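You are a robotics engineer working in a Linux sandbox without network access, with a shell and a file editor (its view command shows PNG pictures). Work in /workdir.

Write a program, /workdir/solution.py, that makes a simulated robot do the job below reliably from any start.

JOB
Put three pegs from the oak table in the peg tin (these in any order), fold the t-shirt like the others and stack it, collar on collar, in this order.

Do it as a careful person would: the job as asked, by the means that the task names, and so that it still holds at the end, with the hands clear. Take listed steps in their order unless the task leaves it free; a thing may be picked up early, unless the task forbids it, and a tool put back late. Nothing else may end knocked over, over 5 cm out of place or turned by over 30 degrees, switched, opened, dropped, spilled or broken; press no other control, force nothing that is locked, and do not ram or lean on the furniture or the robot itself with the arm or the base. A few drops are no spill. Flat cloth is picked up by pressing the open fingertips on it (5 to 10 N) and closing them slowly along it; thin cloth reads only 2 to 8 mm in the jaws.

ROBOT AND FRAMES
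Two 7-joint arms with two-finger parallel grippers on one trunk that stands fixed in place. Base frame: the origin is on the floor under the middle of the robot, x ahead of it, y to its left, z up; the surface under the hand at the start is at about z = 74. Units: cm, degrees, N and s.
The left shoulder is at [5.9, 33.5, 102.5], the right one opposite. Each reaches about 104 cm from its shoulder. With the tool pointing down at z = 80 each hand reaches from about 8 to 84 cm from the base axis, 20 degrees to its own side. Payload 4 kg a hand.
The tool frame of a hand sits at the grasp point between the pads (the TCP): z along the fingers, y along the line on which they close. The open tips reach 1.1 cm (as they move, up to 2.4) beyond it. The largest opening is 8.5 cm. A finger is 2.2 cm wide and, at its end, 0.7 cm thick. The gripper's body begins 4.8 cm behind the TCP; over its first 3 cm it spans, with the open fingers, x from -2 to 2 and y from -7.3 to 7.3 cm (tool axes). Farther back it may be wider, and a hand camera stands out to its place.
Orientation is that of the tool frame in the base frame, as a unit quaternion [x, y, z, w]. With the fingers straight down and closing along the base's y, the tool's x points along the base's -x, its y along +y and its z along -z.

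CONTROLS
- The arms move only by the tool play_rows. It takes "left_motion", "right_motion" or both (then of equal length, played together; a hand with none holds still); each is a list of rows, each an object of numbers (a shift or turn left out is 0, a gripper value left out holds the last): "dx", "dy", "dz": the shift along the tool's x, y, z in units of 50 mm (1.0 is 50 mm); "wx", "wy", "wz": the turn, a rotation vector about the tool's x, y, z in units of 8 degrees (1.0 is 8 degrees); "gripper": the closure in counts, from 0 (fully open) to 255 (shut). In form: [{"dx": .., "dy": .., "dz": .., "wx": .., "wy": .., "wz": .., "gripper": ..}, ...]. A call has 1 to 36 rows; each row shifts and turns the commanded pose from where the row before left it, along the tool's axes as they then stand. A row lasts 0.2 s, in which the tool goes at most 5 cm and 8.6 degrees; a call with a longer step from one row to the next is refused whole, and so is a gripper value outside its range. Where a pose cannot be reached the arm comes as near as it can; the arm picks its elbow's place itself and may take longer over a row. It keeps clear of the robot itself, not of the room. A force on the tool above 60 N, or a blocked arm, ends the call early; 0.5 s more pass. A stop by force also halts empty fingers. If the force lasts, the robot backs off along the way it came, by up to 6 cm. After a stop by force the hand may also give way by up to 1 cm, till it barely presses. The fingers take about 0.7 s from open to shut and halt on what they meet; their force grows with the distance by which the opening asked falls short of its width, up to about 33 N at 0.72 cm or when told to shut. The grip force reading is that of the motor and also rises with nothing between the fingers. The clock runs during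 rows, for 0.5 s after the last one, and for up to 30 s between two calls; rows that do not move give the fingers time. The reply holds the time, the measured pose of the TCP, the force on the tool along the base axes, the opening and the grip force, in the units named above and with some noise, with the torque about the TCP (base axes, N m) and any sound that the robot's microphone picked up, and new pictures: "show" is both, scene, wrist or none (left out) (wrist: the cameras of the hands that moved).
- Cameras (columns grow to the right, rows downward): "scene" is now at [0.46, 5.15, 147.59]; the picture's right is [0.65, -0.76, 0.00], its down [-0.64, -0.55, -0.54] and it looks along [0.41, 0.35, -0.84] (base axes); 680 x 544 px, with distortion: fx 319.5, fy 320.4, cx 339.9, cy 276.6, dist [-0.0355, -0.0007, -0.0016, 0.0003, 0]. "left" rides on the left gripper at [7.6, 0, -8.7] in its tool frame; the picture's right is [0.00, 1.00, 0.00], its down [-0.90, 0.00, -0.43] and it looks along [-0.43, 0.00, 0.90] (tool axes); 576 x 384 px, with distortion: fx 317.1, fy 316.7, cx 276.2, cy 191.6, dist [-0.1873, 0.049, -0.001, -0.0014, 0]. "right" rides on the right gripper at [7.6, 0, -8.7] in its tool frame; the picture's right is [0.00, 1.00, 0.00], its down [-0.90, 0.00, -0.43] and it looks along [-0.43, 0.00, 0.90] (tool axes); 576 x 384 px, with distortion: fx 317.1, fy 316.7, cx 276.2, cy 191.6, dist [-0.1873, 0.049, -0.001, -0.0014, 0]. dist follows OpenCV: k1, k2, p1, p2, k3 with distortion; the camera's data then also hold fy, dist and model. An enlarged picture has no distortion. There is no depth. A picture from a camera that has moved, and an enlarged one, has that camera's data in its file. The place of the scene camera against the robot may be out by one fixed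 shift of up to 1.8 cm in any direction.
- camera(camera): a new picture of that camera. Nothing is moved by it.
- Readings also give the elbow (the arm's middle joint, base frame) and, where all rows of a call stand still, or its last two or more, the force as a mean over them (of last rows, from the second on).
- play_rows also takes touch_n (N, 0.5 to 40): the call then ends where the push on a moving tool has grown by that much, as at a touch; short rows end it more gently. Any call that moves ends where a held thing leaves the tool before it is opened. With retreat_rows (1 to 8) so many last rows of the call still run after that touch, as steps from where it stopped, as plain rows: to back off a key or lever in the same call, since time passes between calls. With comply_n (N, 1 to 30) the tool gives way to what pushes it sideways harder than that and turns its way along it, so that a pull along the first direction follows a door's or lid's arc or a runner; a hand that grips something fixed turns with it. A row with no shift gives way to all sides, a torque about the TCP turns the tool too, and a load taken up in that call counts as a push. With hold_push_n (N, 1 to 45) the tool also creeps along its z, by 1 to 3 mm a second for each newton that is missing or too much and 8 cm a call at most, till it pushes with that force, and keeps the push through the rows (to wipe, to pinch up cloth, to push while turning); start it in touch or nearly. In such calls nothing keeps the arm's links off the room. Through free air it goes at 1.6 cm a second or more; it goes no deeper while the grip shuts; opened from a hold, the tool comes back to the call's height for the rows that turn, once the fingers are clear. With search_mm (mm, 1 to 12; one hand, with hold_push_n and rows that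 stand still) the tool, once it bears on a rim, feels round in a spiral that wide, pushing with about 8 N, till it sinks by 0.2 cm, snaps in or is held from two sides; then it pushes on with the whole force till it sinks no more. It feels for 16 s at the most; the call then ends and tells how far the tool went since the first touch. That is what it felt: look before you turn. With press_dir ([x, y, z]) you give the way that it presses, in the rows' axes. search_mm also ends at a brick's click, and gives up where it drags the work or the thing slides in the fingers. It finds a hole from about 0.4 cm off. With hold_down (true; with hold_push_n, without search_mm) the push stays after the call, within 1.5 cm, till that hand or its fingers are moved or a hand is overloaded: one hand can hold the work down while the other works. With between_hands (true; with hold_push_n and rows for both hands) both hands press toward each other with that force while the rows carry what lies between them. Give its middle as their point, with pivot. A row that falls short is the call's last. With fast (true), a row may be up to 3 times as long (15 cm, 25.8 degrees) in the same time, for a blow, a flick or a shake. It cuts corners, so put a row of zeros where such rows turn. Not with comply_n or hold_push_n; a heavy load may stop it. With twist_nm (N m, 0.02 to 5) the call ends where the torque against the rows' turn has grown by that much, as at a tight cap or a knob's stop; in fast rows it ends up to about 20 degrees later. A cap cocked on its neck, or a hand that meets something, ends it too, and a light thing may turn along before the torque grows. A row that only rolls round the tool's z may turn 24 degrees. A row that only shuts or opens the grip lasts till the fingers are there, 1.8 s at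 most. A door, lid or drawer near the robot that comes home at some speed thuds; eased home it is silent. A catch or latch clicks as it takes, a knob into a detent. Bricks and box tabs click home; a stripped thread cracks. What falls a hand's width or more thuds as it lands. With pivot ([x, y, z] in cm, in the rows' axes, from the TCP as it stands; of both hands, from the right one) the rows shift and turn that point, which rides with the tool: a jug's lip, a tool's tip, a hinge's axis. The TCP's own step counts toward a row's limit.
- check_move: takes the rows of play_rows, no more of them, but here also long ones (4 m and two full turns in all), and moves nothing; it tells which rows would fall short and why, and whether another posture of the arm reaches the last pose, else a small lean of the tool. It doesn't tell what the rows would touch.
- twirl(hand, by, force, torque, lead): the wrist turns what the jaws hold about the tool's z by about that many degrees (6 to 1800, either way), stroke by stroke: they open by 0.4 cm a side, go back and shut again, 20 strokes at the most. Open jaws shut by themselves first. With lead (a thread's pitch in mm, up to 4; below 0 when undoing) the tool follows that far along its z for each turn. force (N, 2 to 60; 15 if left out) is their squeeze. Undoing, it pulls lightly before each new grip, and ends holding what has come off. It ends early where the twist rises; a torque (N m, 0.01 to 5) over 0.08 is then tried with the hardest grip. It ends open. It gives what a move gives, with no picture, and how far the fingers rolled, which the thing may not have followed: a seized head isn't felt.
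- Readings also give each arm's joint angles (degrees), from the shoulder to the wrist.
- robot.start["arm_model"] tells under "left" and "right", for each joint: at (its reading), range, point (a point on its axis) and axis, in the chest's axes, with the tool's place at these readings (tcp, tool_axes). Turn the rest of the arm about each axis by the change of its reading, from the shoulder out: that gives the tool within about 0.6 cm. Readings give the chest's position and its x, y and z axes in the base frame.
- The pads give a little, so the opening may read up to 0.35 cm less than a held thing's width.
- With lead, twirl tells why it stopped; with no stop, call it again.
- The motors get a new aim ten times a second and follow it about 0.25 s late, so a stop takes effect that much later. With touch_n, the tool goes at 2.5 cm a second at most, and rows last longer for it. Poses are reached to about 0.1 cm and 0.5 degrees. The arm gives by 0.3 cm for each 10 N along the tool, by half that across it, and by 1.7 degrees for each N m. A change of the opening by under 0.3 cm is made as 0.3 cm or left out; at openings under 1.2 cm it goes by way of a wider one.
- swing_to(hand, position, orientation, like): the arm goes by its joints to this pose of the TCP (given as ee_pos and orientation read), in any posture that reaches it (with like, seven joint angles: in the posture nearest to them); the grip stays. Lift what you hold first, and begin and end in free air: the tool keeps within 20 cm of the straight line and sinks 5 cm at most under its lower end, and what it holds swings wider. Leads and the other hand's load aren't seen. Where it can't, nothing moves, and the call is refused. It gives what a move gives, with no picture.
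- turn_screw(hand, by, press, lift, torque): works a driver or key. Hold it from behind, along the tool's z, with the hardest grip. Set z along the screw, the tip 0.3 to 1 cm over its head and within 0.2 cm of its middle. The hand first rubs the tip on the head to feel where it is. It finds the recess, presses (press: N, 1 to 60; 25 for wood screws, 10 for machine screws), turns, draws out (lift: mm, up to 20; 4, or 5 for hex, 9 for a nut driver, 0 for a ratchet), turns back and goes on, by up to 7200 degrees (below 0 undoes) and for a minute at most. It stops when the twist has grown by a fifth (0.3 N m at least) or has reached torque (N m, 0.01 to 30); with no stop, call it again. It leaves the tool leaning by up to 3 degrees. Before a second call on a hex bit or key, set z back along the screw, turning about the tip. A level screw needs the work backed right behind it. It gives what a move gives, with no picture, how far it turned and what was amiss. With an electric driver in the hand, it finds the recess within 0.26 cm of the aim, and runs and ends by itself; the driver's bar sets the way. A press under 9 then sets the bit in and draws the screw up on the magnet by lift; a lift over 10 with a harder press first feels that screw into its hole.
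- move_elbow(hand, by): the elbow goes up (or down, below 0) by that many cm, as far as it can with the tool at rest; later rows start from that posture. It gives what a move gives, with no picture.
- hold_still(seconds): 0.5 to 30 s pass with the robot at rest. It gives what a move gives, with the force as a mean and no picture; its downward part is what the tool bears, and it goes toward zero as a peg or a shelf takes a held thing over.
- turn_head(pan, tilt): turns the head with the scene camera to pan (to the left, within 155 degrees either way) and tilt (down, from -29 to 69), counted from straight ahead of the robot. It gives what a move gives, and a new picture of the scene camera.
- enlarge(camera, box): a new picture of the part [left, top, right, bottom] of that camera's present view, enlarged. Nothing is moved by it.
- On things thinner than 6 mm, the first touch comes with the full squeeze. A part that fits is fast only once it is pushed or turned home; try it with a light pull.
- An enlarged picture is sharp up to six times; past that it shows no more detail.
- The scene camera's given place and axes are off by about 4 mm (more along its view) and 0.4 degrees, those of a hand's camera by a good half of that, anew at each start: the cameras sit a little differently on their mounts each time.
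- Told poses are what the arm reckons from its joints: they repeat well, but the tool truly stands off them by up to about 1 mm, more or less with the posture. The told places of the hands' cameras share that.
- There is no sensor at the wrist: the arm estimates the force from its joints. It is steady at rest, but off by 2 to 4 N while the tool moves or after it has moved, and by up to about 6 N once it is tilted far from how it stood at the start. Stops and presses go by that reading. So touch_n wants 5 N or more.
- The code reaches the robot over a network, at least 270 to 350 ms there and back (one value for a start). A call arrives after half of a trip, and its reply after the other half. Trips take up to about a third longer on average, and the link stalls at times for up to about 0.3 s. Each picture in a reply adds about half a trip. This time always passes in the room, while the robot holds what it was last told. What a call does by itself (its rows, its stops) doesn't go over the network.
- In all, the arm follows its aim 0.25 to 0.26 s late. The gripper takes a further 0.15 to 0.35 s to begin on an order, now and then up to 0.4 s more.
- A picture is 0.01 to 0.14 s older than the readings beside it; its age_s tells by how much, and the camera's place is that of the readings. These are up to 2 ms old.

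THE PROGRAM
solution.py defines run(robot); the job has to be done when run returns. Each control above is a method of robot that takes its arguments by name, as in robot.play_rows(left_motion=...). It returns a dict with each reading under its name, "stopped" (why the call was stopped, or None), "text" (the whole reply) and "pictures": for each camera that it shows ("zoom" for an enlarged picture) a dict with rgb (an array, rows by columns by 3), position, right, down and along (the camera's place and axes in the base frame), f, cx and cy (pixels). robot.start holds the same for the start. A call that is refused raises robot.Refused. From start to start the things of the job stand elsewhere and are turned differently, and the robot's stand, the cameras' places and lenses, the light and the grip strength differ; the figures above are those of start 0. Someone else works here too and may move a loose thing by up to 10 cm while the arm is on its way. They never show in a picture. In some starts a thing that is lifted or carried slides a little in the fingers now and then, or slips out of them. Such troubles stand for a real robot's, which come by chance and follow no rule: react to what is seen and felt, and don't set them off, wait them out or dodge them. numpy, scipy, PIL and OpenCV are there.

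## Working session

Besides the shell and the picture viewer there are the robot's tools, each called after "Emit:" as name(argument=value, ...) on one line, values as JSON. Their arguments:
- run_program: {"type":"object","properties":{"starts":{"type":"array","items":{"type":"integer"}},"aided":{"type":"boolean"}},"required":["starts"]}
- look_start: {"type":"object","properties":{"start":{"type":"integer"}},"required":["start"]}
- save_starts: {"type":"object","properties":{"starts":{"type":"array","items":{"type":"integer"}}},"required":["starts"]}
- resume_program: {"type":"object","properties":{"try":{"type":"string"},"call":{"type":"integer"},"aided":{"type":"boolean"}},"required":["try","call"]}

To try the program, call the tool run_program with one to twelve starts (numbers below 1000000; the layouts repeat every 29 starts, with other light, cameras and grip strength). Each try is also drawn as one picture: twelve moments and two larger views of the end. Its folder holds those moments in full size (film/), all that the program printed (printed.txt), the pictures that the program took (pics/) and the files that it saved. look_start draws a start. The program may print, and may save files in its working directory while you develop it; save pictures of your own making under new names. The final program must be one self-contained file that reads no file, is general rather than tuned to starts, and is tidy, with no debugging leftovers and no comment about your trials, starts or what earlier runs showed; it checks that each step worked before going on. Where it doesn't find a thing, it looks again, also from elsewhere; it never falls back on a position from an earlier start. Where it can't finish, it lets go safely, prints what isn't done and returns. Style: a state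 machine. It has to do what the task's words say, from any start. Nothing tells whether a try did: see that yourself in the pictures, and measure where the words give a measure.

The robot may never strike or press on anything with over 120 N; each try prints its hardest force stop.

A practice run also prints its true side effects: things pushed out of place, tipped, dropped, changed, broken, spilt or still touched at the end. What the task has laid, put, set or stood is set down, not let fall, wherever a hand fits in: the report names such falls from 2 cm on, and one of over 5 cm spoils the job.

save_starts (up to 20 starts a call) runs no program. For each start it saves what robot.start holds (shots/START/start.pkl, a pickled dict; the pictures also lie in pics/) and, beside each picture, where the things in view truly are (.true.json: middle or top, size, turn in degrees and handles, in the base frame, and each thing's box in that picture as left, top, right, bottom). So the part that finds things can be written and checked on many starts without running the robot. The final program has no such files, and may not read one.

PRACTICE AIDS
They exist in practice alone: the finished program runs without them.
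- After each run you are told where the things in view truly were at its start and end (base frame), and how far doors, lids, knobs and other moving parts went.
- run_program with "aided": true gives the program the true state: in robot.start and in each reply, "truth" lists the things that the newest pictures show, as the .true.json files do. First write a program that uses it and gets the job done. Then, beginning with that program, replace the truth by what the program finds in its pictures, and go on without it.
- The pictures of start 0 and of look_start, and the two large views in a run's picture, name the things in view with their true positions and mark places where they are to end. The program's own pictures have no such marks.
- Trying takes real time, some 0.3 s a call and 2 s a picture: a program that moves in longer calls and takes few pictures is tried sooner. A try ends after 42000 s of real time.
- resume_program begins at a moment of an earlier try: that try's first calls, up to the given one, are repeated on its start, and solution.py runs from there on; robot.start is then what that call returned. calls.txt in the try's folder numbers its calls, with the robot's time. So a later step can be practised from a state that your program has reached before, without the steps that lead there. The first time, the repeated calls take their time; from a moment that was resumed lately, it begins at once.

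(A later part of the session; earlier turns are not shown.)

View /workdir/tmp/a.png

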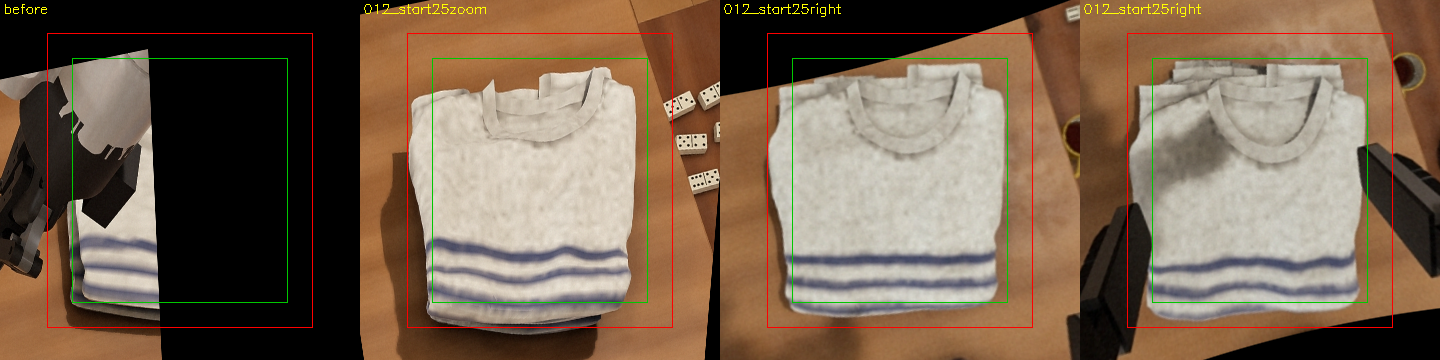

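```bash
cd /workdir; cat src/job.py
```

```text
# ---------------------------------------------------------------- the job

PINCH_OPENING, RELEASE_OPENING = 4.0, 3.0
TWO_LAYERS, FOUR_LAYERS = 0.2, 0.52  # the least that the jaws read with so many layers of the cloth in them
PUSH, ARM_STIFFNESS = 7.0, 33.0
MOST_STEPS, MOST_PINCHES = 70, 30
CONE = np.array([[0, 2], [18, 7], [36, 11], [51, 7]])


def raised(postures, height):
    """The postures drawn back till the lowest corners of the fingertips are at a height."""
    return {hand: p._replace(tip=p.tip + p.pointing * (height + 1.1 * length(p.pointing[:2])) / p.pointing[2]) for hand, p in postures.items()}


class Job(Arms):
    """A state machine: each state is a method that does one step, or checks the last, and returns the next state."""

    def __init__(self, robot):
        super().__init__(robot)
        self.head = self.scene = self.table = self.tin = self.pile = None
        self.correction = np.zeros(3)
        self.pegs_in, self.peg_searches, self.not_pegs, self.hidden_pegs = 0, 0, [], []
        self.holding, self.last_lay = (), None
        self.pinches = self.misses = self.pairs = self.hem_lays = 0
        self.stacked = False

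    def run(self):
        state, troubles = self.survey, 0
        for _ in range(MOST_STEPS):
            if state is None or troubles > 6 or self.pinches >= MOST_PINCHES and state != self.check_stack:
                break
            try:
                state, troubles = state(), 0
            except Trouble as trouble:
                print(f"{state.__name__}: {trouble}")
                state, troubles = self.recover(state), troubles + 1
        with suppress(Trouble):
            self.park()
        if self.pegs_in < 3:
            print(f"Not done: only {self.pegs_in} of the three pegs are in the tin.")
        if not self.stacked:
            print("Not done: the t-shirt is not folded neatly on the pile.")

    # ---- looking

    def zoom(self, points, margin):
        pixels = View(self.head, self.correction).pixels(points)
        size = self.head["rgb"].shape[1::-1]
        box = np.clip([pixels.min(axis=0) - margin, pixels.max(axis=0) + margin], 0, size)
        return View(self.call("enlarge", camera="scene", box=box.round().astype(int).ravel().tolist())["pictures"]["zoom"], self.correction)

    def turn_head(self, place):
        tilt = np.degrees(np.arctan2(73, length(place) - 10))
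        self.head = self.call("turn_head", pan=float(bearing(place)), tilt=float(tilt))["pictures"]["scene"]

    def look(self):
        """Take the hands out of the way and see how everything lies now."""
        self.park()
        self.scene = Scene(self.zoom(above(rectangle(self.table, 0.0, TABLE_SIZE), 0), 12), self.table)
        self.note_tin(self.scene.tin())
        self.pile = self.scene.pile(self.pile) or self.pile
        if self.tin is None or self.pile is None:
            raise Trouble("the tin or the pile is not in sight")

    def note_tin(self, tin):
        """Keep the tin's new place, with its ends named as before."""
        if tin is not None:
            self.tin = tin if self.tin is None else Place(tin.centre, self.tin.angle + wrap(tin.angle - self.tin.angle, 180))

    def room(self):
        clear = -depth(filled(rectangle(*self.pile, PILE_SIZE + 2)) | filled(rectangle(*self.tin, TIN_SIZE)))
        return Room(np.minimum(depth(self.scene.top) + 1, clear - 1), clear)

    def shirt(self, height):
        self.look()
        loose = pieces(self.scene.white & (depth(self.scene.covered(self.pile, PILE_SIZE + 2, PILE_HEIGHT)) < -1), 100)
        if not loose:
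            raise Trouble("the shirt is not in sight")
        return Shirt(self.scene, loose[0], height)

    def survey(self):
        """Find the table, and turn the head to it."""
        for hand in HANDS:
            self.reset(hand)
        for pan in (0.0, 25.0, -25.0):
            self.turn_head(60 * heading(pan))
            self.turn_head(find_table(View(self.head)))
            self.table = find_table(View(self.head))
            scene = Scene(View(self.head), self.table)
            if scene.tin() and scene.pile():
                break
        self.look()
        return self.calibrate

    def calibrate(self):
        """Find where the head's camera truly is from where it sees the fingertips."""
        eye, room = self.scene.view.position, depth(self.scene.bare())
        goals = {}
        for hand in HANDS:
            places = PLAN[::8, ::8][room[::8, ::8] > 6.5]
            tips = eye + (above(places, 0) - eye) * (1 - 15 / (eye[2] - TABLE))
            ways = bearing(places) - 80 * SIDE[hand]
            costs = effort(hand, tips, aim(ways, 30), ways) + length(places - self.table - [0, 30 * SIDE[hand]]) / 20
            best = np.argmin(costs + sum(over(length(tips - goal.tip), 35, 22) for goal in goals.values()))
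            goals[hand] = Posture(tips[best], aim(ways[best], 30), ways[best])
        self.move(self.arcs(goals, 0.0) + [goals], 1.5)
        rays = [fingertip_ray(self.zoom(self.tip(hand)[None], 56), self.tip(hand), self.axes(hand)) for hand in HANDS]
        sideways = np.concatenate([np.eye(3) - np.outer(ray, ray) for ray in rays] + [0.05 * np.eye(3)])
        misses = np.concatenate([sideways[3 * index:][:3] @ (self.tip(hand) - eye) for index, hand in enumerate(HANDS)] + [np.zeros(3)])
        shift = np.linalg.lstsq(sideways, misses, rcond=None)[0]
        if length(shift) > 4 or length(sideways @ shift - misses) > 0.6:
            raise Trouble("the fingertips were not seen where they could be")
        self.correction = self.correction + shift
        self.table = find_table(View(self.head, self.correction))
        return self.move_peg

    # ---- pegs

    def visible_pegs(self):
        found = find_pegs(self.scene.view, self.scene.bare(), 0.11)
        return [peg for peg in found if sum(length(peg.centre - place) < 3 for place in self.not_pegs) < 2]

    def slot(self):
        return Place(self.tin.centre + (-2.1, 2.1, 0)[self.pegs_in] * heading(self.tin.angle + 90), self.tin.angle)

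    def peg_goal(self, peg):
        """The tin or, where no one hand reaches both, a place on the way at which the other hand takes the peg over."""
        if carry_cost(peg_carries(peg, self.slot(), 28)) < OUT_OF_REACH:
            return self.slot(), True
        places = PLAN[::20, ::20][depth(self.scene.bare())[::20, ::20] > 7]
        index, angles = grid(np.arange(len(places)), np.arange(0.0, 180, 30))
        stops = Place(places[index], angles)
        best = np.argmin(carry_cost(peg_carries(peg, stops, 50)) + carry_cost(peg_carries(stops, self.slot(), 28)))
        return Place(stops.centre[best], angles[best]), False

    def wrist_view(self, hand):
        return View(self.call("camera", camera=hand)["pictures"][hand])

    def pegs_below(self, hand, place):
        """The pegs that a hand's camera shows near a place."""
        view = self.wrist_view(hand)
        return find_pegs(view, (self.scene.bare() | Scene(view, self.table).bare()) & (length(PLAN - place) < 14), 0.18)

    def move_peg(self):
        self.look()
        pegs, self.hidden_pegs = self.hidden_pegs + self.visible_pegs(), []
        if self.pegs_in == 3 or not pegs and self.peg_searches >= 2:
            return self.unfold
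        if not pegs:
            return self.search_pegs
        goal, home = self.peg_goal(pegs[0])
        hand, pick, put = best_carry(peg_carries(pegs[0], goal, 28 if home else 50))
        self.move(self.arcs({hand: pick._replace(tip=pick.tip + 15 * UP)}, 5.0), 1.5)
        near = [peg for peg in self.pegs_below(hand, pegs[0].centre) if length(peg.centre - pegs[0].centre) < 3]
        if not near:
            self.not_pegs.append(pegs[0].centre)
            raise Trouble("the hand's camera shows no peg there")
        _, pick, put = best_carry({hand: peg_carries(near[0], goal, 28 if home else 50)[hand]})
        there = self.way(hand, pick, put)
        self.take_peg(hand, pick)
        try:
            self.move(there)
            self.put_peg(hand, self.over_tin(hand, put) if home else put)
        except Trouble:
            if self.opening(hand) > 0.7:
                self.move(self.way(hand, self.posture(hand), pick))
                self.put_peg(hand, pick)
            raise
        self.pegs_in += home
        return self.move_peg

    def way(self, hand, start, end):
        cloth = np.any([np.zeros_like(self.scene.top), *pieces(self.scene.white, 60)], axis=0)
        heap = cloth & ~self.scene.covered(self.pile, PILE_SIZE + 4, PILE_HEIGHT)
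        heights = np.maximum(np.interp(depth(heap), [-7, -3, 3], [5.5, 9, 16]), 8.5 * (depth(cloth | self.scene.tin_mask) > -8))
        return peg_way(hand, start, end, np.minimum(depth(self.scene.top) + 1, -depth(cloth)), heights)

    def take_peg(self, hand, pick):
        down = pick._replace(tip=pick.tip + 1.1 * length(pick.pointing[:2]) * UP)
        self.move([{hand: down._replace(tip=down.tip + rise * UP)} for rise in (7, 2.5)])
        if self.move([{hand: down}], 0.2, touch_n=12) and self.tip(hand)[2] > down.tip[2] + 0.6:
            raise Trouble("a finger came down on something")
        self.grip([hand], 0)
        if not 0.7 < self.opening(hand) < 2.3:
            self.let_go([hand])
            raise Trouble("the jaws missed the peg")

    def over_tin(self, hand, put):
        """The posture over the peg's place in the tin, as the hand's camera finds it."""
        for _ in range(3):
            before, tin = self.slot(), tin_below(self.wrist_view(hand), self.tin)
            if tin is None:
                break
            self.note_tin(tin)
            yaw = put.yaw + self.tin.angle - before.angle
            put = Posture(above(self.slot().centre, 0), Rotation.from_euler("z", yaw - put.yaw, degrees=True).apply(put.pointing), yaw)
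            if length(self.slot().centre - before.centre) < 2.5:
                return put
            self.move([{hand: put._replace(tip=above(put.tip, 9))}])
        raise Trouble("the tin is not under the hand")

    def put_peg(self, hand, put):
        self.move([{hand: put._replace(tip=above(put.tip, height))} for height in (7.5, 6)])
        self.move([{hand: put._replace(tip=above(put.tip, -0.2))}], 0.15, touch_n=7)
        if self.opening(hand) < 0.7 or self.tip(hand)[2] > TABLE + 4.2:
            raise Trouble("the peg did not come down in its place")
        self.grip([hand], 2.6)
        self.move([{hand: put._replace(tip=above(put.tip, 8))}])

    def search_pegs(self):
        """Look with a hand's camera at the places that the heap, the pile and the tin hide from the head."""
        self.peg_searches += 1
        for thing in [*pieces(self.scene.white, 100), self.scene.tin_mask]:
            for place in sorted(PLAN[thing], key=length)[-1:]:
                postures = {hand: hold_posture(hand, above(place, 20), outward(hand, place)) for hand in HANDS}
                hand = min(HANDS, key=lambda name: postures[name].cost)
                self.park()
                self.move(self.arcs({hand: postures[hand]}, 8.5), 1.5)
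                self.hidden_pegs = self.pegs_below(hand, place)[:1]
                if self.hidden_pegs:
                    self.peg_searches -= 1
                    return self.move_peg
        return self.move_peg

    # ---- cloth

    def pinch(self, grip, thickness, least=TWO_LAYERS, tries=1):
        """Take the cloth at a grip's places. A hand whose jaws then read less than `least` tries again."""
        self.pinches += 1
        self.move(self.arcs({hand: p._replace(tip=p.tip + 15 * UP) for hand, p in grip.postures.items()}, PINCH_OPENING), 1.5)
        self.move([raised(grip.postures, 6), raised(grip.postures, thickness)])
        weak = grip.postures
        for _ in range(tries):
            self.press_and_shut(weak)
            weak = {hand: posture for hand, posture in weak.items() if self.opening(hand) < least}
            if not weak:
                self.holding, self.misses, self.last_lay = tuple(grip.postures), 0, None
                return
            self.grip(weak, PINCH_OPENING)
            self.move([raised(weak, thickness)])
        self.let_go(tuple(grip.postures))
        self.misses += 1
        raise Trouble("a pinch took too little cloth")

    def press_and_shut(self, postures):
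        """Press the open fingertips on the cloth and close them slowly along it."""
        free = {hand: self.now[hand + "_contact_force"][2] for hand in postures}
        self.move([raised(postures, 0)], 0.15)
        for _ in range(2):
            lacks = {hand: PUSH - (self.now[hand + "_contact_force"][2] - free[hand]) for hand in postures}
            if all(-9 < lack < 3.5 for lack in lacks.values()):
                break
            self.call("play_rows", **{hand + "_motion": [{"dz": lack / ARM_STIFFNESS / 5}] for hand, lack in lacks.items()})
        closing = [{"gripper": closure(PINCH_OPENING * share), "dx": way * 0.002} for share, way in ((0.75, 1), (0.5, -1), (0.25, 1), (0, 0))]
        self.call("play_rows", **{hand + "_motion": closing for hand in postures})

    def let_go(self, hands, stations=()):
        """Follow the stations, open the fingers at the last and back them out."""
        last = stations[-1] if stations else {hand: self.posture(hand) for hand in hands}
        out = [{hand: p._replace(tip=p.tip - back * p.pointing + rise * UP, opening=RELEASE_OPENING) for hand, p in last.items()}
               for back, rise in ((0, 0.1), (0, 0.2), (0, 0.3), (0, 0.4), (3.5, 0.4), (4, 4.5))]
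        self.move([*stations, *out])
        self.holding = ()

    def lay(self, plan, taut=None):
        """Take the pinched cloth along a planned way. At its top the hands part, till the cloth is taut or `taut` long."""
        grip, stops = plan.grip, plan.stops
        if taut:
            self.move([station(grip._replace(span=grip.span - 1), *stop) for stop in stops[:3]], 1.5)
            felt = self.move([station(grip._replace(span=taut), *stops[2])], 0.3, touch_n=5)
            grip, stops = grip._replace(span=length(self.tip("left") - self.tip("right")) - 1.5 * felt), stops[3:]
        stations = [station(grip, *stop) for stop in stops[:-2]] + [station(grip, *stop, trailing(plan.back)) for stop in stops[-2:]]
        for hand, posture in stations[-1].items():
            lowest = abs(tool_axes(posture).as_matrix()[2, :2]) @ [1.1, RELEASE_OPENING / 2 + 0.7]
            stations[-1][hand] = posture._replace(tip=posture.tip + max(lowest - 0.6, 0) * UP)
        try:
            self.let_go(self.holding, stations)
        except Trouble:
            if max(length(self.tip(hand) - posture.tip) for hand, posture in stations[-1].items()) > 8:
                raise
            self.let_go(self.holding, stations[-1:])
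        self.last_lay = plan._replace(grip=grip)

    def unfold(self):
        """Choose the next move toward a shirt that lies flat with its front up."""
        shirt = self.shirt(0.4)
        if self.pegs_in < 3 and self.visible_pegs():
            return self.move_peg
        hem, room, last = shirt.hem(), self.room(), self.last_lay
        if hem is not None:
            collar = shirt.collar(hem) if shirt.face_up() else None
            plan = collar and self.plan_first_side(shirt, hem, collar, room)
            if plan and (self.hem_lays or plan.cost < 5):
                self.pinch(plan.grip, 1.2)
                self.lay(plan._replace(grip=plan.grip._replace(span=plan.grip.span + 1)))
                return self.fold_second_side
            if self.hem_lays < 4 and self.lay_by_hem(shirt, hem, room):
                return self.unfold
        elif self.hem_lays % 2 and last is not None and self.lay_by_shoulders(shirt, last, room):
            return self.unfold
        self.hem_lays = 0
        if last is None or self.pairs >= 4 or self.misses > 2 or not self.lay_by_pair(shirt, last, room):
            self.lay_by_end(shirt, room)
        return self.unfold

    def hold_at(self, shirt, end):
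        """Where to pinch the cloth by a place on its edge: farther in after each miss."""
        return shirt.inside(end, 1.9 + 0.7 * self.misses)

    def plan_cone(self, options, room):
        if not options:
            raise Trouble("the shirt is out of reach")
        return min((spread(grip, room, CONE, (1, -1), after_heap) for grip in options), key=lambda plan: plan.cost)

    def lay_by_end(self, shirt, room):
        """Hang the shirt from one end: what hangs lowest is then a corner."""
        end = shirt.peak()
        plan = self.plan_cone(grips(self.hold_at(shirt, end), shirt.centre, 60, [(hand,) for hand in HANDS]), room)
        self.pinch(plan.grip, 1.6)
        self.lay(plan)
        self.pairs = 0

    def lay_by_pair(self, shirt, last, room):
        """Hang the shirt between two ends, of which one at least hung lowest before. Tells whether it could."""
        back, aside = heading(last.back), heading(last.stops[-1][1])
        if self.pairs == 0:
            first = shirt.extreme(-back)
            second = shirt.ring[length(shirt.ring - first).argmax()]
        elif self.pairs == 1:
            first, second = shirt.extreme(aside - 0.6 * back), shirt.extreme(back)
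        else:
            first, second = shirt.extreme(back + 0.6 * aside), shirt.extreme(back - 0.6 * aside)
        options = grips(self.hold_at(shirt, first), self.hold_at(shirt, second), 45) if length(first - second) > 24 else []
        if not options:
            return False
        footprint = np.array([[0, 27], [14, 24], [28, 20], [38, 15 if self.pairs else 10]])
        ahead = after_corners if self.pairs else after_pair
        plan = min((spread(grip._replace(span=grip.span + 4), room, footprint, (1, -1), ahead) for grip in options), key=lambda p: p.cost)
        self.pinch(plan.grip, 1.8)
        self.lay(plan._replace(grip=plan.grip._replace(span=plan.grip.span - 5)), plan.grip.span + 6)
        self.pairs += 1
        return True

    def lay_by_hem(self, shirt, hem, room):
        """Hang the shirt by the hem's corners and lay it out front up. Tells whether it could."""
        first, second = (self.hold_at(shirt, corner) for corner in placed(both_sides([[0, hem.half_width]]), hem.middle, hem.angle))
        footprint = np.array([[0, 17], [14, 17], [28, 18], [37, 22], [43, 15], [47, 5]])
        sides = (-1,) if shirt.face_up() else (1,)
        plans = [spread(grip, room, footprint, sides, partial(after_hem, self.pile)) for grip in grips(first, second, 30)]
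        if not plans:
            return False
        plan = min(plans, key=lambda plan: plan.cost)
        self.pinch(plan.grip, 1.2)
        self.lay(plan, max(plan.grip.span, 2 * HALF_WIDTH - 2.4))
        self.hem_lays += 1
        return True

    def lay_by_shoulders(self, shirt, last, room):
        """Hang a shirt that was laid by its hem from the other end, so that the hem falls straight. Tells whether it could."""
        first, second = (self.hold_at(shirt, end) for end in placed(both_sides([[44, 14]]), last.stops[-1][0], last.back))
        footprint = np.array([[0, 17], [10, 22], [20, 18], [45, 17]])
        plans = [spread(grip, room, footprint, (1,), partial(after_shoulders, self.pile)) for grip in grips(first, second, 30)]
        if not plans:
            return False
        plan = min(plans, key=lambda plan: plan.cost)
        self.pinch(plan.grip, 1.5)
        self.lay(plan, plan.grip.span + 4)
        self.hem_lays += 1
        return True

    def plan_side(self, shirt, shoulder, hem, core, room, height, least_draw, ahead):
        """Plans for tucking under all that lies beyond the line from a shoulder to the hem, as seen from `core`."""
        along = unit(shoulder - hem)
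        hem, shoulder = shirt.crossing((shoulder + hem) / 2, along) + np.outer(np.array([1.9, -2.3]) * (1 + 0.3 * self.misses), along)
        inward = bearing(along) + 90 * np.sign(dot(across(along), core - hem))
        return [tuck(grip, room, inward, height, least_draw, partial(ahead, self.pile)) for grip in grips(shoulder, hem, 18)]

    def plan_first_side(self, shirt, hem, collar, room):
        plans = []
        for way in (1, -1):
            shoulder = collar.centre - 5 * heading(collar.angle) + way * (FOLD_WIDTH / 2 - FOLD_TAPER) * heading(collar.angle + 90)
            plans += self.plan_side(shirt, shoulder, hem.middle + way * FOLD_WIDTH / 2 * heading(hem.angle + 90), collar.centre,
                                    room, 18, 2, after_first_side)
        return min(plans, key=lambda plan: plan.cost, default=None)

    def folded_edges(self, shirt):
        """Where the cloth's two long edges lie, station by station from the hem to the shoulder."""
        middle, angle, _ = self.last_lay.stops[-1]
        line = placed(np.linspace([-18, 0], [17, 0], 15), middle + 9 * heading(self.last_lay.back), angle)
        if sample(shirt.field, line).min() < 1:
            raise Trouble("the shirt does not lie where it was laid")
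        return np.array([shirt.crossing(point, heading(self.last_lay.back)) for point in line]).transpose(1, 0, 2)

    def fold_second_side(self):
        shirt = self.shirt(1.0)
        folded, other = self.folded_edges(shirt)
        hem, shoulder, crooked = straight(folded)
        width = np.median(length(other - folded)[:6])
        if crooked > 2.5 or abs(width - FOLD_WIDTH / 2 - HALF_WIDTH) > 3.5:
            raise Trouble(f"the first side fold is {crooked:.1f} cm out of line and leaves {width:.1f} cm")
        inward = heading(self.last_lay.back)
        plans = self.plan_side(shirt, shoulder + (FOLD_WIDTH - 0.4 - FOLD_TAPER) * inward, hem + (FOLD_WIDTH - 0.4) * inward,
                               hem, self.room(), 16, 0.5, after_second_side)
        if not plans:
            raise Trouble("the second side is out of reach")
        plan = min(plans, key=lambda plan: plan.cost)
        self.pinch(plan.grip, 1.2)
        self.lay(plan._replace(grip=plan.grip._replace(span=plan.grip.span + 1)))
        return self.fold_onto_pile

    def fold_onto_pile(self):
        shirt = self.shirt(1.2)
        edges = self.folded_edges(shirt)
        hem, shoulder, crooked = straight(edges.mean(axis=0))
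        widths, along = length(edges[0] - edges[1]), unit(shoulder - hem)
        if crooked > 2 or abs(np.median(widths) - FOLD_WIDTH) > 3 or widths.max() > FOLD_WIDTH + 5:
            raise Trouble(f"the strip is {widths.min():.1f} to {widths.max():.1f} cm wide")
        ends = shirt.crossing((hem + shoulder) / 2, along)[0], shirt.extreme(along)
        sides = shirt.crossing(hem + dot(np.mean(ends, axis=0) - hem, along) * along, across(along))
        options = [stack_grip(sides.mean(axis=0), bearing(along), self.pile, length(sides[1] - sides[0]), flips)
                   for flips in product(([0.0], [180.0]), repeat=2)]
        plan = min((stack(grip, self.pile) for grip in options), key=lambda plan: plan.cost)
        if total(plan.grip.postures) > 2 * OUT_OF_REACH:
            raise Trouble("the strip is out of reach")
        self.pinch(plan.grip, 2.2, FOUR_LAYERS, 4)
        self.lay(plan._replace(grip=plan.grip._replace(span=plan.grip.span + 0.2)))
        return self.check_stack

    def check_stack(self):
        self.park()
        self.zoom(above(rectangle(*self.pile, PILE_SIZE + 14), PILE_HEIGHT), 0)
        self.stacked = True

    def recover(self, state):
        """Put down what the hands still hold, and choose the state to go on from."""
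        if not self.holding:
            return state if self.misses or state not in (self.fold_second_side, self.fold_onto_pile) else self.unfold
        self.pairs = self.hem_lays = 0
        with suppress(Trouble):
            self.lay_by_one_hand()
        if self.holding:
            self.grip(self.holding, RELEASE_OPENING)
            self.holding = ()
        return self.unfold

    def lay_by_one_hand(self):
        """Lay the hanging shirt out with the hand that holds it best, once the other one is out of the way."""
        hand = max(self.holding, key=lambda name: (self.opening(name) > 0.08, name == "left"))
        if self.opening(hand) < 0.08 or self.tip(hand)[2] < TABLE + 8:
            return
        for other in set(self.holding) - {hand}:
            self.grip([other], RELEASE_OPENING)
            self.move(self.arcs({other: self.parking(other)}), 1.5)
        now, self.holding = self.posture(hand), (hand,)
        plan = self.plan_cone([Grip({hand: now}, now.tip[:2], now.yaw, 0.0)], self.room())
        self.lay(plan._replace(stops=plan.stops[1:]))


def run(robot):
    Job(robot).run()
```

```bash
cd /workdir; cat src/arms.py src/view.py
```

```text
"""Put three pegs in the peg tin, then fold the t-shirt and stack it on the pile."""
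from collections import namedtuple
from contextlib import suppress
from functools import partial
from itertools import product

import cv2
import numpy as np
from scipy import ndimage, optimize
from scipy.spatial.transform import Rotation

HANDS = ("left", "right")
SIDE = {"left": 1, "right": -1}
SHOULDER = {hand: np.array([6.0, 33.0 * SIDE[hand], 102.5]) for hand in HANDS}
UPPER_ARM, FOREARM, HAND_LENGTH = 42.1, 31.4, 33.35
FINGER = 2.4  # from the TCP to the ends of the shut fingers
TABLE = 74.0
UP = np.array([0.0, 0.0, 1.0])


class Trouble(Exception):
    """A step did not go as it should."""


# ---------------------------------------------------------------- geometry

def dot(first, second):
    return np.einsum("...i,...i->...", first, second)


def length(vector):
    return np.sqrt(dot(vector, vector))


def unit(vector):
    return vector / (length(vector)[..., None] + 1e-9)


def heading(degrees):
    return np.stack([np.cos(np.radians(degrees)), np.sin(np.radians(degrees))], axis=-1)


def bearing(vector):
    return np.degrees(np.arctan2(vector[..., 1], vector[..., 0]))


def wrap(degrees, period=360.0):
    return (degrees + period / 2) % period - period / 2


def across(vector):
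    """The vector turned a quarter turn to the left."""
    return np.stack([-vector[..., 1], vector[..., 0]], axis=-1)


def with_z(xy, z):
    return np.stack(np.broadcast_arrays(xy[..., 0], xy[..., 1], z), axis=-1)


def above(xy, height):
    """The point at a height over the table."""
    return with_z(xy, TABLE + height)


def grid(*ranges):
    """Every combination of the ranges' values, one flat array for each range."""
    return [values.ravel() for values in np.meshgrid(*ranges, indexing="ij")]


def straight(points):
    """The ends of the straight line through a row of points, and the most by which a point misses it."""
    shares = np.linspace(0, 1, len(points))
    slope, start = np.polyfit(shares, points, 1)
    return start, start + slope, length(points - start - shares[:, None] * slope).max()


def over(value, easy, limit):
    """A cost that is zero as far as `easy`, one at `limit` and steep beyond it."""
    share = np.maximum((value - easy) / (limit - easy), 0)
    return np.minimum(share, 1) ** 3 + 30 * np.maximum(share - 1, 0)


# ---------------------------------------------------------------- postures

# The fingertips' place, the way the fingers point, and the bearing of the camera's side of the hand.
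Posture = namedtuple("Posture", "tip pointing yaw cost opening", defaults=(0.0, None))


def aim(direction, lean):
    """Straight down, leant toward a bearing."""
    return with_z(heading(direction) * np.sin(np.radians(lean))[..., None], -np.cos(np.radians(lean)))


def camera_side(pointing, yaw):
    level = with_z(heading(yaw), 0.0)
    return unit(level - pointing * dot(level, pointing)[..., None])


def tool_axes(posture):
    side = camera_side(posture.pointing, posture.yaw)
    return Rotation.from_matrix(np.column_stack([side, np.cross(posture.pointing, side), posture.pointing]))


def outward(hand, tip):
    return bearing(tip[..., :2] - SHOULDER[hand][:2])


def arm_joints(hand, tip, pointing):
    """The elbow, held upright, and the wrist."""
    wrist = tip - HAND_LENGTH * pointing
    span, along = length(wrist - SHOULDER[hand])[..., None], unit(wrist - SHOULDER[hand])
    out = np.minimum((span ** 2 + UPPER_ARM ** 2 - FOREARM ** 2) / (2 * span), UPPER_ARM)
    return SHOULDER[hand] + along * out + unit(UP - along * along[..., 2:]) * np.sqrt(UPPER_ARM ** 2 - out ** 2), wrist


def effort(hand, tip, pointing, yaw, other=None):
    """How near a posture comes to the arm's limits, to the table and to the other hand's fingertips."""
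    elbow, wrist = arm_joints(hand, tip, pointing)
    reach, forearm = wrist - SHOULDER[hand], unit(wrist - elbow)
    span, swing = length(reach), bearing(reach)
    camera = tip + 7.6 * camera_side(pointing, yaw) - 11.1 * pointing
    out = unit(reach[..., :2])
    slopes = [np.degrees(np.arctan2(dot(link[..., :2], out), -link[..., 2])) for link in (forearm, pointing)]
    lean = np.degrees(np.arccos(-pointing[..., 2]))
    cost = (over(span, 60, 71.5) + over(span, 38, 31) + over(-SIDE[hand] * swing, 55, 82)
            + over(dot(forearm, pointing), 0.1, -0.3) + over(slopes[0] - slopes[1], 30, -25)
            + over(abs(yaw - swing), 100, 160) + over(lean - 4 * (tip[..., 2] - TABLE), 22, 53)
            + over(camera[..., 2] - TABLE, 9, 6))
    if other is not None:
        apart = (other - tip)[..., :2]
        room = np.maximum(length(apart) / 2, length(apart) - 11)
        for point, radius, margin in ((camera, 3, 3), (tip - 12 * pointing, 4.5, 2), (wrist, 5, 7)):
            cost = cost + over(room - radius - dot((point - tip)[..., :2], unit(apart)), margin, 0.3)
    return cost


def cheapest(tip, pointings, yaws, costs):
    """The best of the postures that lie along the last axis of the costs."""
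    pick = costs.argmin(axis=-1)[..., None]
    pointing = np.take_along_axis(np.broadcast_to(pointings, costs.shape + (3,)), pick[..., None], -2)[..., 0, :]
    return Posture(tip, pointing, np.take_along_axis(np.broadcast_to(yaws, costs.shape), pick, -1)[..., 0], costs.min(axis=-1))


def hold_posture(hand, tip, yaw, other=None, wish=None):
    """The easiest posture with a given yaw; `wish` is a way that the fingers should point if they can."""
    swerves, leans = grid(np.arange(-150.0, 181, 30), np.array([0.0, 8, 16, 24, 32, 39, 46, 52, 59, 67, 75, 82, 88]))
    useful = np.where(leans == 0, swerves == 0, (leans < 35) | (abs(swerves) < 70))
    yaw, out = np.asarray(yaw)[..., None], outward(hand, tip)[..., None]
    pointings = aim(out + swerves[useful], leans[useful])
    costs = effort(hand, tip[..., None, :], pointings, yaw, None if other is None else other[..., None, :])
    costs += 0.3 * length(pointings - aim(out, 18)) ** 2 if wish is None else length(pointings - wish[..., None, :]) ** 2
    return cheapest(tip, pointings, yaw, costs)


def pinch_posture(hand, tip, ridge, skew, other=None, steep=80, flips=(0.0, 180.0)):
    """The easiest posture with level fingertips that pinch up a ridge along a bearing, give or take `skew`.

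    A lean of `steep` costs one; `flips` are the ends of the ridge that the camera may face.
    """
    skews, flips, leans = grid(np.linspace(-1, 1, 5), np.array(flips), np.array([-22.0, -15, -7, 0, 9, 17, 24, 30, 36, 42, 48]))
    out = outward(hand, tip)[..., None]
    yaws = out + wrap(np.asarray(ridge)[..., None] + flips + skews * skew - out)
    pointings = aim(yaws, leans)
    costs = effort(hand, tip[..., None, :], pointings, yaws, None if other is None else other[..., None, :])
    costs += 0.5 * skews ** 2 + (leans / steep) ** 2 + 0.1 * ((yaws - out) / 90) ** 2
    return cheapest(tip, pointings, yaws, costs)


def crowding(postures):
    """How near the arms come to each other."""
    if len(postures) < 2:
        return 0.0
    points = []
    for hand, posture in postures.items():
        elbow, wrist = arm_joints(hand, posture.tip, posture.pointing)
        links = ((SHOULDER[hand], elbow), (elbow, wrist), (wrist, posture.tip - 9 * posture.pointing))
        points.append(np.stack([a + (b - a) * share for a, b in links for share in (0, 0.25, 0.5, 0.75)], axis=-2))
    return over(length(points[0][..., None, :] - points[1][..., None, :, :]).min(axis=(-1, -2)), 22, 12.5)


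def total(postures):
    return sum(posture.cost for posture in postures.values()) + crowding(postures)


# ---------------------------------------------------------------- arms

class Arms:
    """Moves the hands through postures and keeps the newest readings."""

    def __init__(self, robot):
        self.robot = robot
        self.now = dict(robot.start)

    def call(self, control, **arguments):
        try:
            reply = getattr(self.robot, control)(**arguments)
        except self.robot.Refused as refusal:
            raise Trouble(f"{control} was refused: {refusal}") from refusal
        self.now.update(reply)
        return reply

    def axes(self, hand):
        return Rotation.from_quat(self.now[hand + "_orientation"])

    def tip(self, hand):
        return self.now[hand + "_ee_pos"] + self.axes(hand).apply(FINGER * UP)

    def posture(self, hand):
        _, closing, pointing = self.axes(hand).as_matrix().T
        out = outward(hand, self.tip(hand))
        return Posture(self.tip(hand), pointing, out + wrap(bearing(closing) + 90 - out))

    def opening(self, hand):
        return self.now[hand + "_opening"]

    def rows(self, stations, pace):
        """Rows that take the hands from station to station in step with each other."""
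        poses = {hand: (self.tip(hand), self.axes(hand)) for hand in stations[0]}
        rows = {hand: [] for hand in poses}
        for station in stations:
            legs, count = {}, 1
            for hand, (tip, axes) in poses.items():
                shift, turn = station[hand].tip - tip, (axes.inv() * tool_axes(station[hand])).as_rotvec()
                far = length(shift) + FINGER * length(turn[:2])
                count = max(count, int(np.ceil(max(far / 4.9 / pace, np.degrees(length(turn)) / 8.4 / max(pace, 1)))))
                legs[hand] = shift, turn
            for hand, (shift, turn) in legs.items():
                step = Rotation.from_rotvec(turn / count)
                for _ in range(count):
                    tip, axes = poses[hand]
                    poses[hand] = tip + shift / count, axes * step
                    along = axes.inv().apply(shift / count) + FINGER * (UP - step.apply(UP))
                    row = dict(zip(("dx", "dy", "dz", "wx", "wy", "wz"), [*along / 5, *np.degrees(turn) / count / 8]))
                    if station[hand].opening is not None:
                        row["gripper"] = closure(station[hand].opening)
                    rows[hand].append({name: float(value) for name, value in row.items()})
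        return rows

    def move(self, stations, pace=1.0, **options):
        """Play the stations, each a posture for every moving hand. Tells whether a touch ended the move."""
        rows = self.rows(stations, pace)
        if pace > 1:
            options["fast"] = True
        for first in range(0, len(next(iter(rows.values()))), 36):
            reply = self.call("play_rows", **{hand + "_motion": rows[hand][first:first + 36] for hand in rows}, **options)
            if reply["stopped"] and "touch_n" in options and "left the tool" not in reply["stopped"]:
                return True
            if reply["stopped"] or "out of reach" in reply["text"]:
                raise Trouble(reply["stopped"] or "a hand fell short")
        return False

    def grip(self, hands, opening):
        self.call("play_rows", **{hand + "_motion": [{"gripper": closure(opening)}] for hand in hands})

    def arcs(self, goals, opening=None):
        """Stations that take the hands round their shoulders to the goals' places and yaws."""
        stations = [{} for _ in range(4)]
        for hand, goal in goals.items():
            start, end = (np.array([outward(hand, p.tip), length((p.tip - SHOULDER[hand])[:2]), p.tip[2], p.yaw])
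                          for p in (self.posture(hand), goal))
            for index, station in enumerate(stations, 1):
                angle, radius, z, yaw = start + (end - start) * index / len(stations)
                tip = with_z(SHOULDER[hand][:2] + radius * heading(angle), z)
                others = [other.tip for name, other in goals.items() if name != hand and index == len(stations)]
                station[hand] = hold_posture(hand, tip, yaw, *others)._replace(opening=opening)
        return stations

    @staticmethod
    def parking(hand):
        tip = above(SHOULDER[hand][:2] + 46 * heading(72.0 * SIDE[hand]), 30)
        return hold_posture(hand, tip, outward(hand, tip))

    def parked(self, hand):
        return length(self.tip(hand) - self.parking(hand).tip) < 2

    def reset(self, hand):
        """Swing to the parking place with the elbow upright."""
        goal = self.parking(hand)
        self.call("swing_to", hand=hand, position=(goal.tip - FINGER * goal.pointing).tolist(),
                  orientation=tool_axes(goal).as_quat().tolist(), like=[-72, 21, 0, 77, 0, 82, 0])

    def park(self):
        """Raise the hands and take them out to the sides, clear of the head's view."""
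        away = {hand: self.posture(hand) for hand in HANDS if not self.parked(hand)}
        if away:
            tips = {hand: with_z(now.tip, max(now.tip[2], TABLE + 15)) for hand, now in away.items()}
            with suppress(Trouble):
                self.move([{hand: hold_posture(hand, tips[hand], now.yaw, partner(tips, hand)) for hand, now in away.items()}], 1.5)
                self.move(self.arcs({hand: self.parking(hand) for hand in away}), 1.5)
        for hand in sorted(HANDS, key=lambda name: -SIDE[name] * self.tip(name)[1]):
            if not self.parked(hand) or max(abs(self.now[hand + "_joint angles"][joint]) for joint in (2, 4)) > 30:
                self.reset(hand)


def closure(opening):
    return float(255 * (1 - opening / 8.5))


def partner(places, hand):
    """The other hand's place, if it has one."""
    return next((place for name, place in places.items() if name != hand), None)


# ---------------------------------------------------------------- pictures

CELL = 0.25  # the side of one cell of the plan view
PLAN = np.stack(np.meshgrid(np.arange(12.0, 120.0, CELL), np.arange(-90.0, 100.0, CELL), indexing="ij"), axis=-1)


def sample(field, xy):
    """The values of a plan-view field at places on the table."""
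    index = np.rint((np.asarray(xy)[..., :2] - PLAN[0, 0]) / CELL).astype(int)
    return field[np.clip(index[..., 0], 0, len(PLAN) - 1), np.clip(index[..., 1], 0, PLAN.shape[1] - 1)]


def smooth_sample(field, xy):
    return ndimage.map_coordinates(field, np.moveaxis((xy - PLAN[0, 0]) / CELL, -1, 0), order=1, mode="nearest")


def filled(polygon):
    """The plan-view mask of a polygon."""
    corners = np.rint((np.asarray(polygon)[:, 1::-1] - PLAN[0, 0, ::-1]) / CELL).astype(np.int32)
    return cv2.fillPoly(np.zeros(PLAN.shape[:2], np.uint8), [corners], 1) > 0


def depth(mask):
    """How far inside the mask each cell lies; negative outside."""
    inside, outside = (cv2.distanceTransform(part.astype(np.uint8), cv2.DIST_L2, 5) for part in (mask, ~mask))
    return np.where(mask, inside - 0.5, 0.5 - outside) * CELL


def opened(mask, radius):
    return depth(depth(mask) > radius) > -radius


def closed(mask, radius):
    return ~opened(~mask, radius)


def pieces(mask, least_area):
    """The connected parts of a mask, the largest first."""
    labels, _ = ndimage.label(mask)
    areas = np.bincount(labels.ravel())[1:] * CELL ** 2
    return [labels == index + 1 for index in np.argsort(-areas) if areas[index] >= least_area]


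def outline(mask):
    """The outer edge of a mask as a ring of places."""
    contours, _ = cv2.findContours(mask.astype(np.uint8), cv2.RETR_EXTERNAL, cv2.CHAIN_APPROX_NONE)
    ring = max(contours, key=len)[:, 0, ::-1] * CELL + PLAN[0, 0]
    return ndimage.gaussian_filter1d(ring, 1.5, axis=0, mode="wrap")


def placed(points, origin, angle):
    """Points given in a frame whose first axis has this bearing, as places on the table."""
    points, axis = np.asarray(points, float), heading(angle)[..., None, :]
    return origin[..., None, :] + points[..., :1] * axis + points[..., 1:] * across(axis)


def both_sides(points):
    return np.concatenate([points, np.asarray(points) * [1, -1]])


def rectangle(centre, angle, size):
    return placed(np.array([[1, 1], [-1, 1], [-1, -1], [1, -1]]) * np.asarray(size) / 2, centre, angle)


def fit(field, shape, guess, prior=lambda _: ()):
    """The numbers that put the points of shape(numbers) where the field is zero, and the points' mean miss."""
    def misses(change):
        return np.append(smooth_sample(field, shape(guess + change)), prior(guess + change))

    change = optimize.least_squares(lambda x: misses(x - 100), np.full(len(guess), 100.0), loss="cauchy", f_scale=0.6,
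                                    diff_step=1e-3, max_nfev=40).x - 100
    return guess + change, np.minimum(abs(smooth_sample(field, shape(guess + change))), 4).mean()


class View:
    """A picture with the place of its camera."""

    def __init__(self, picture, correction=0.0):
        self.rgb = np.asarray(picture["rgb"])
        self.position = np.asarray(picture["position"], float) + correction
        self.axes = np.array([picture["right"], picture["down"], picture["along"]], float)
        self.focal = np.array([picture["f"], picture.get("fy") or picture["f"]])
        self.centre = np.array([picture["cx"], picture["cy"]])
        self.lens = np.zeros(5) if picture.get("dist") is None else picture["dist"]

    def pixels(self, points):
        local = (np.asarray(points, float) - self.position) @ self.axes.T
        x, y = np.moveaxis(local[..., :2] / np.maximum(local[..., 2:], 1e-3), -1, 0)
        k1, k2, p1, p2, _ = self.lens
        square = np.minimum(x * x + y * y, 2.5)
        gain = 1 + k1 * square + k2 * square ** 2
        bent = np.stack([x * gain + 2 * p1 * x * y + p2 * (square + 2 * x * x),
                         y * gain + 2 * p2 * x * y + p1 * (square + 2 * y * y)], axis=-1)
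        return self.centre + self.focal * bent

    def ray(self, pixel):
        """The way to what a pixel of an enlarged picture shows."""
        return unit(np.append((pixel - self.centre) / self.focal, 1) @ self.axes)

    def behind(self, points):
        """The places on the table that these points hide."""
        return (self.position + (points - self.position) * (self.position[2] - TABLE) / (self.position - points)[..., 2:])[..., :2]

    def plan(self, height):
        """The picture as seen from straight above at a height over the table; black where nothing is seen."""
        pixels = np.clip(self.pixels(above(PLAN, height)), -9, 9000).astype(np.float32)
        return cv2.remap(self.rgb, pixels, None, cv2.INTER_LINEAR).astype(np.float32)
```

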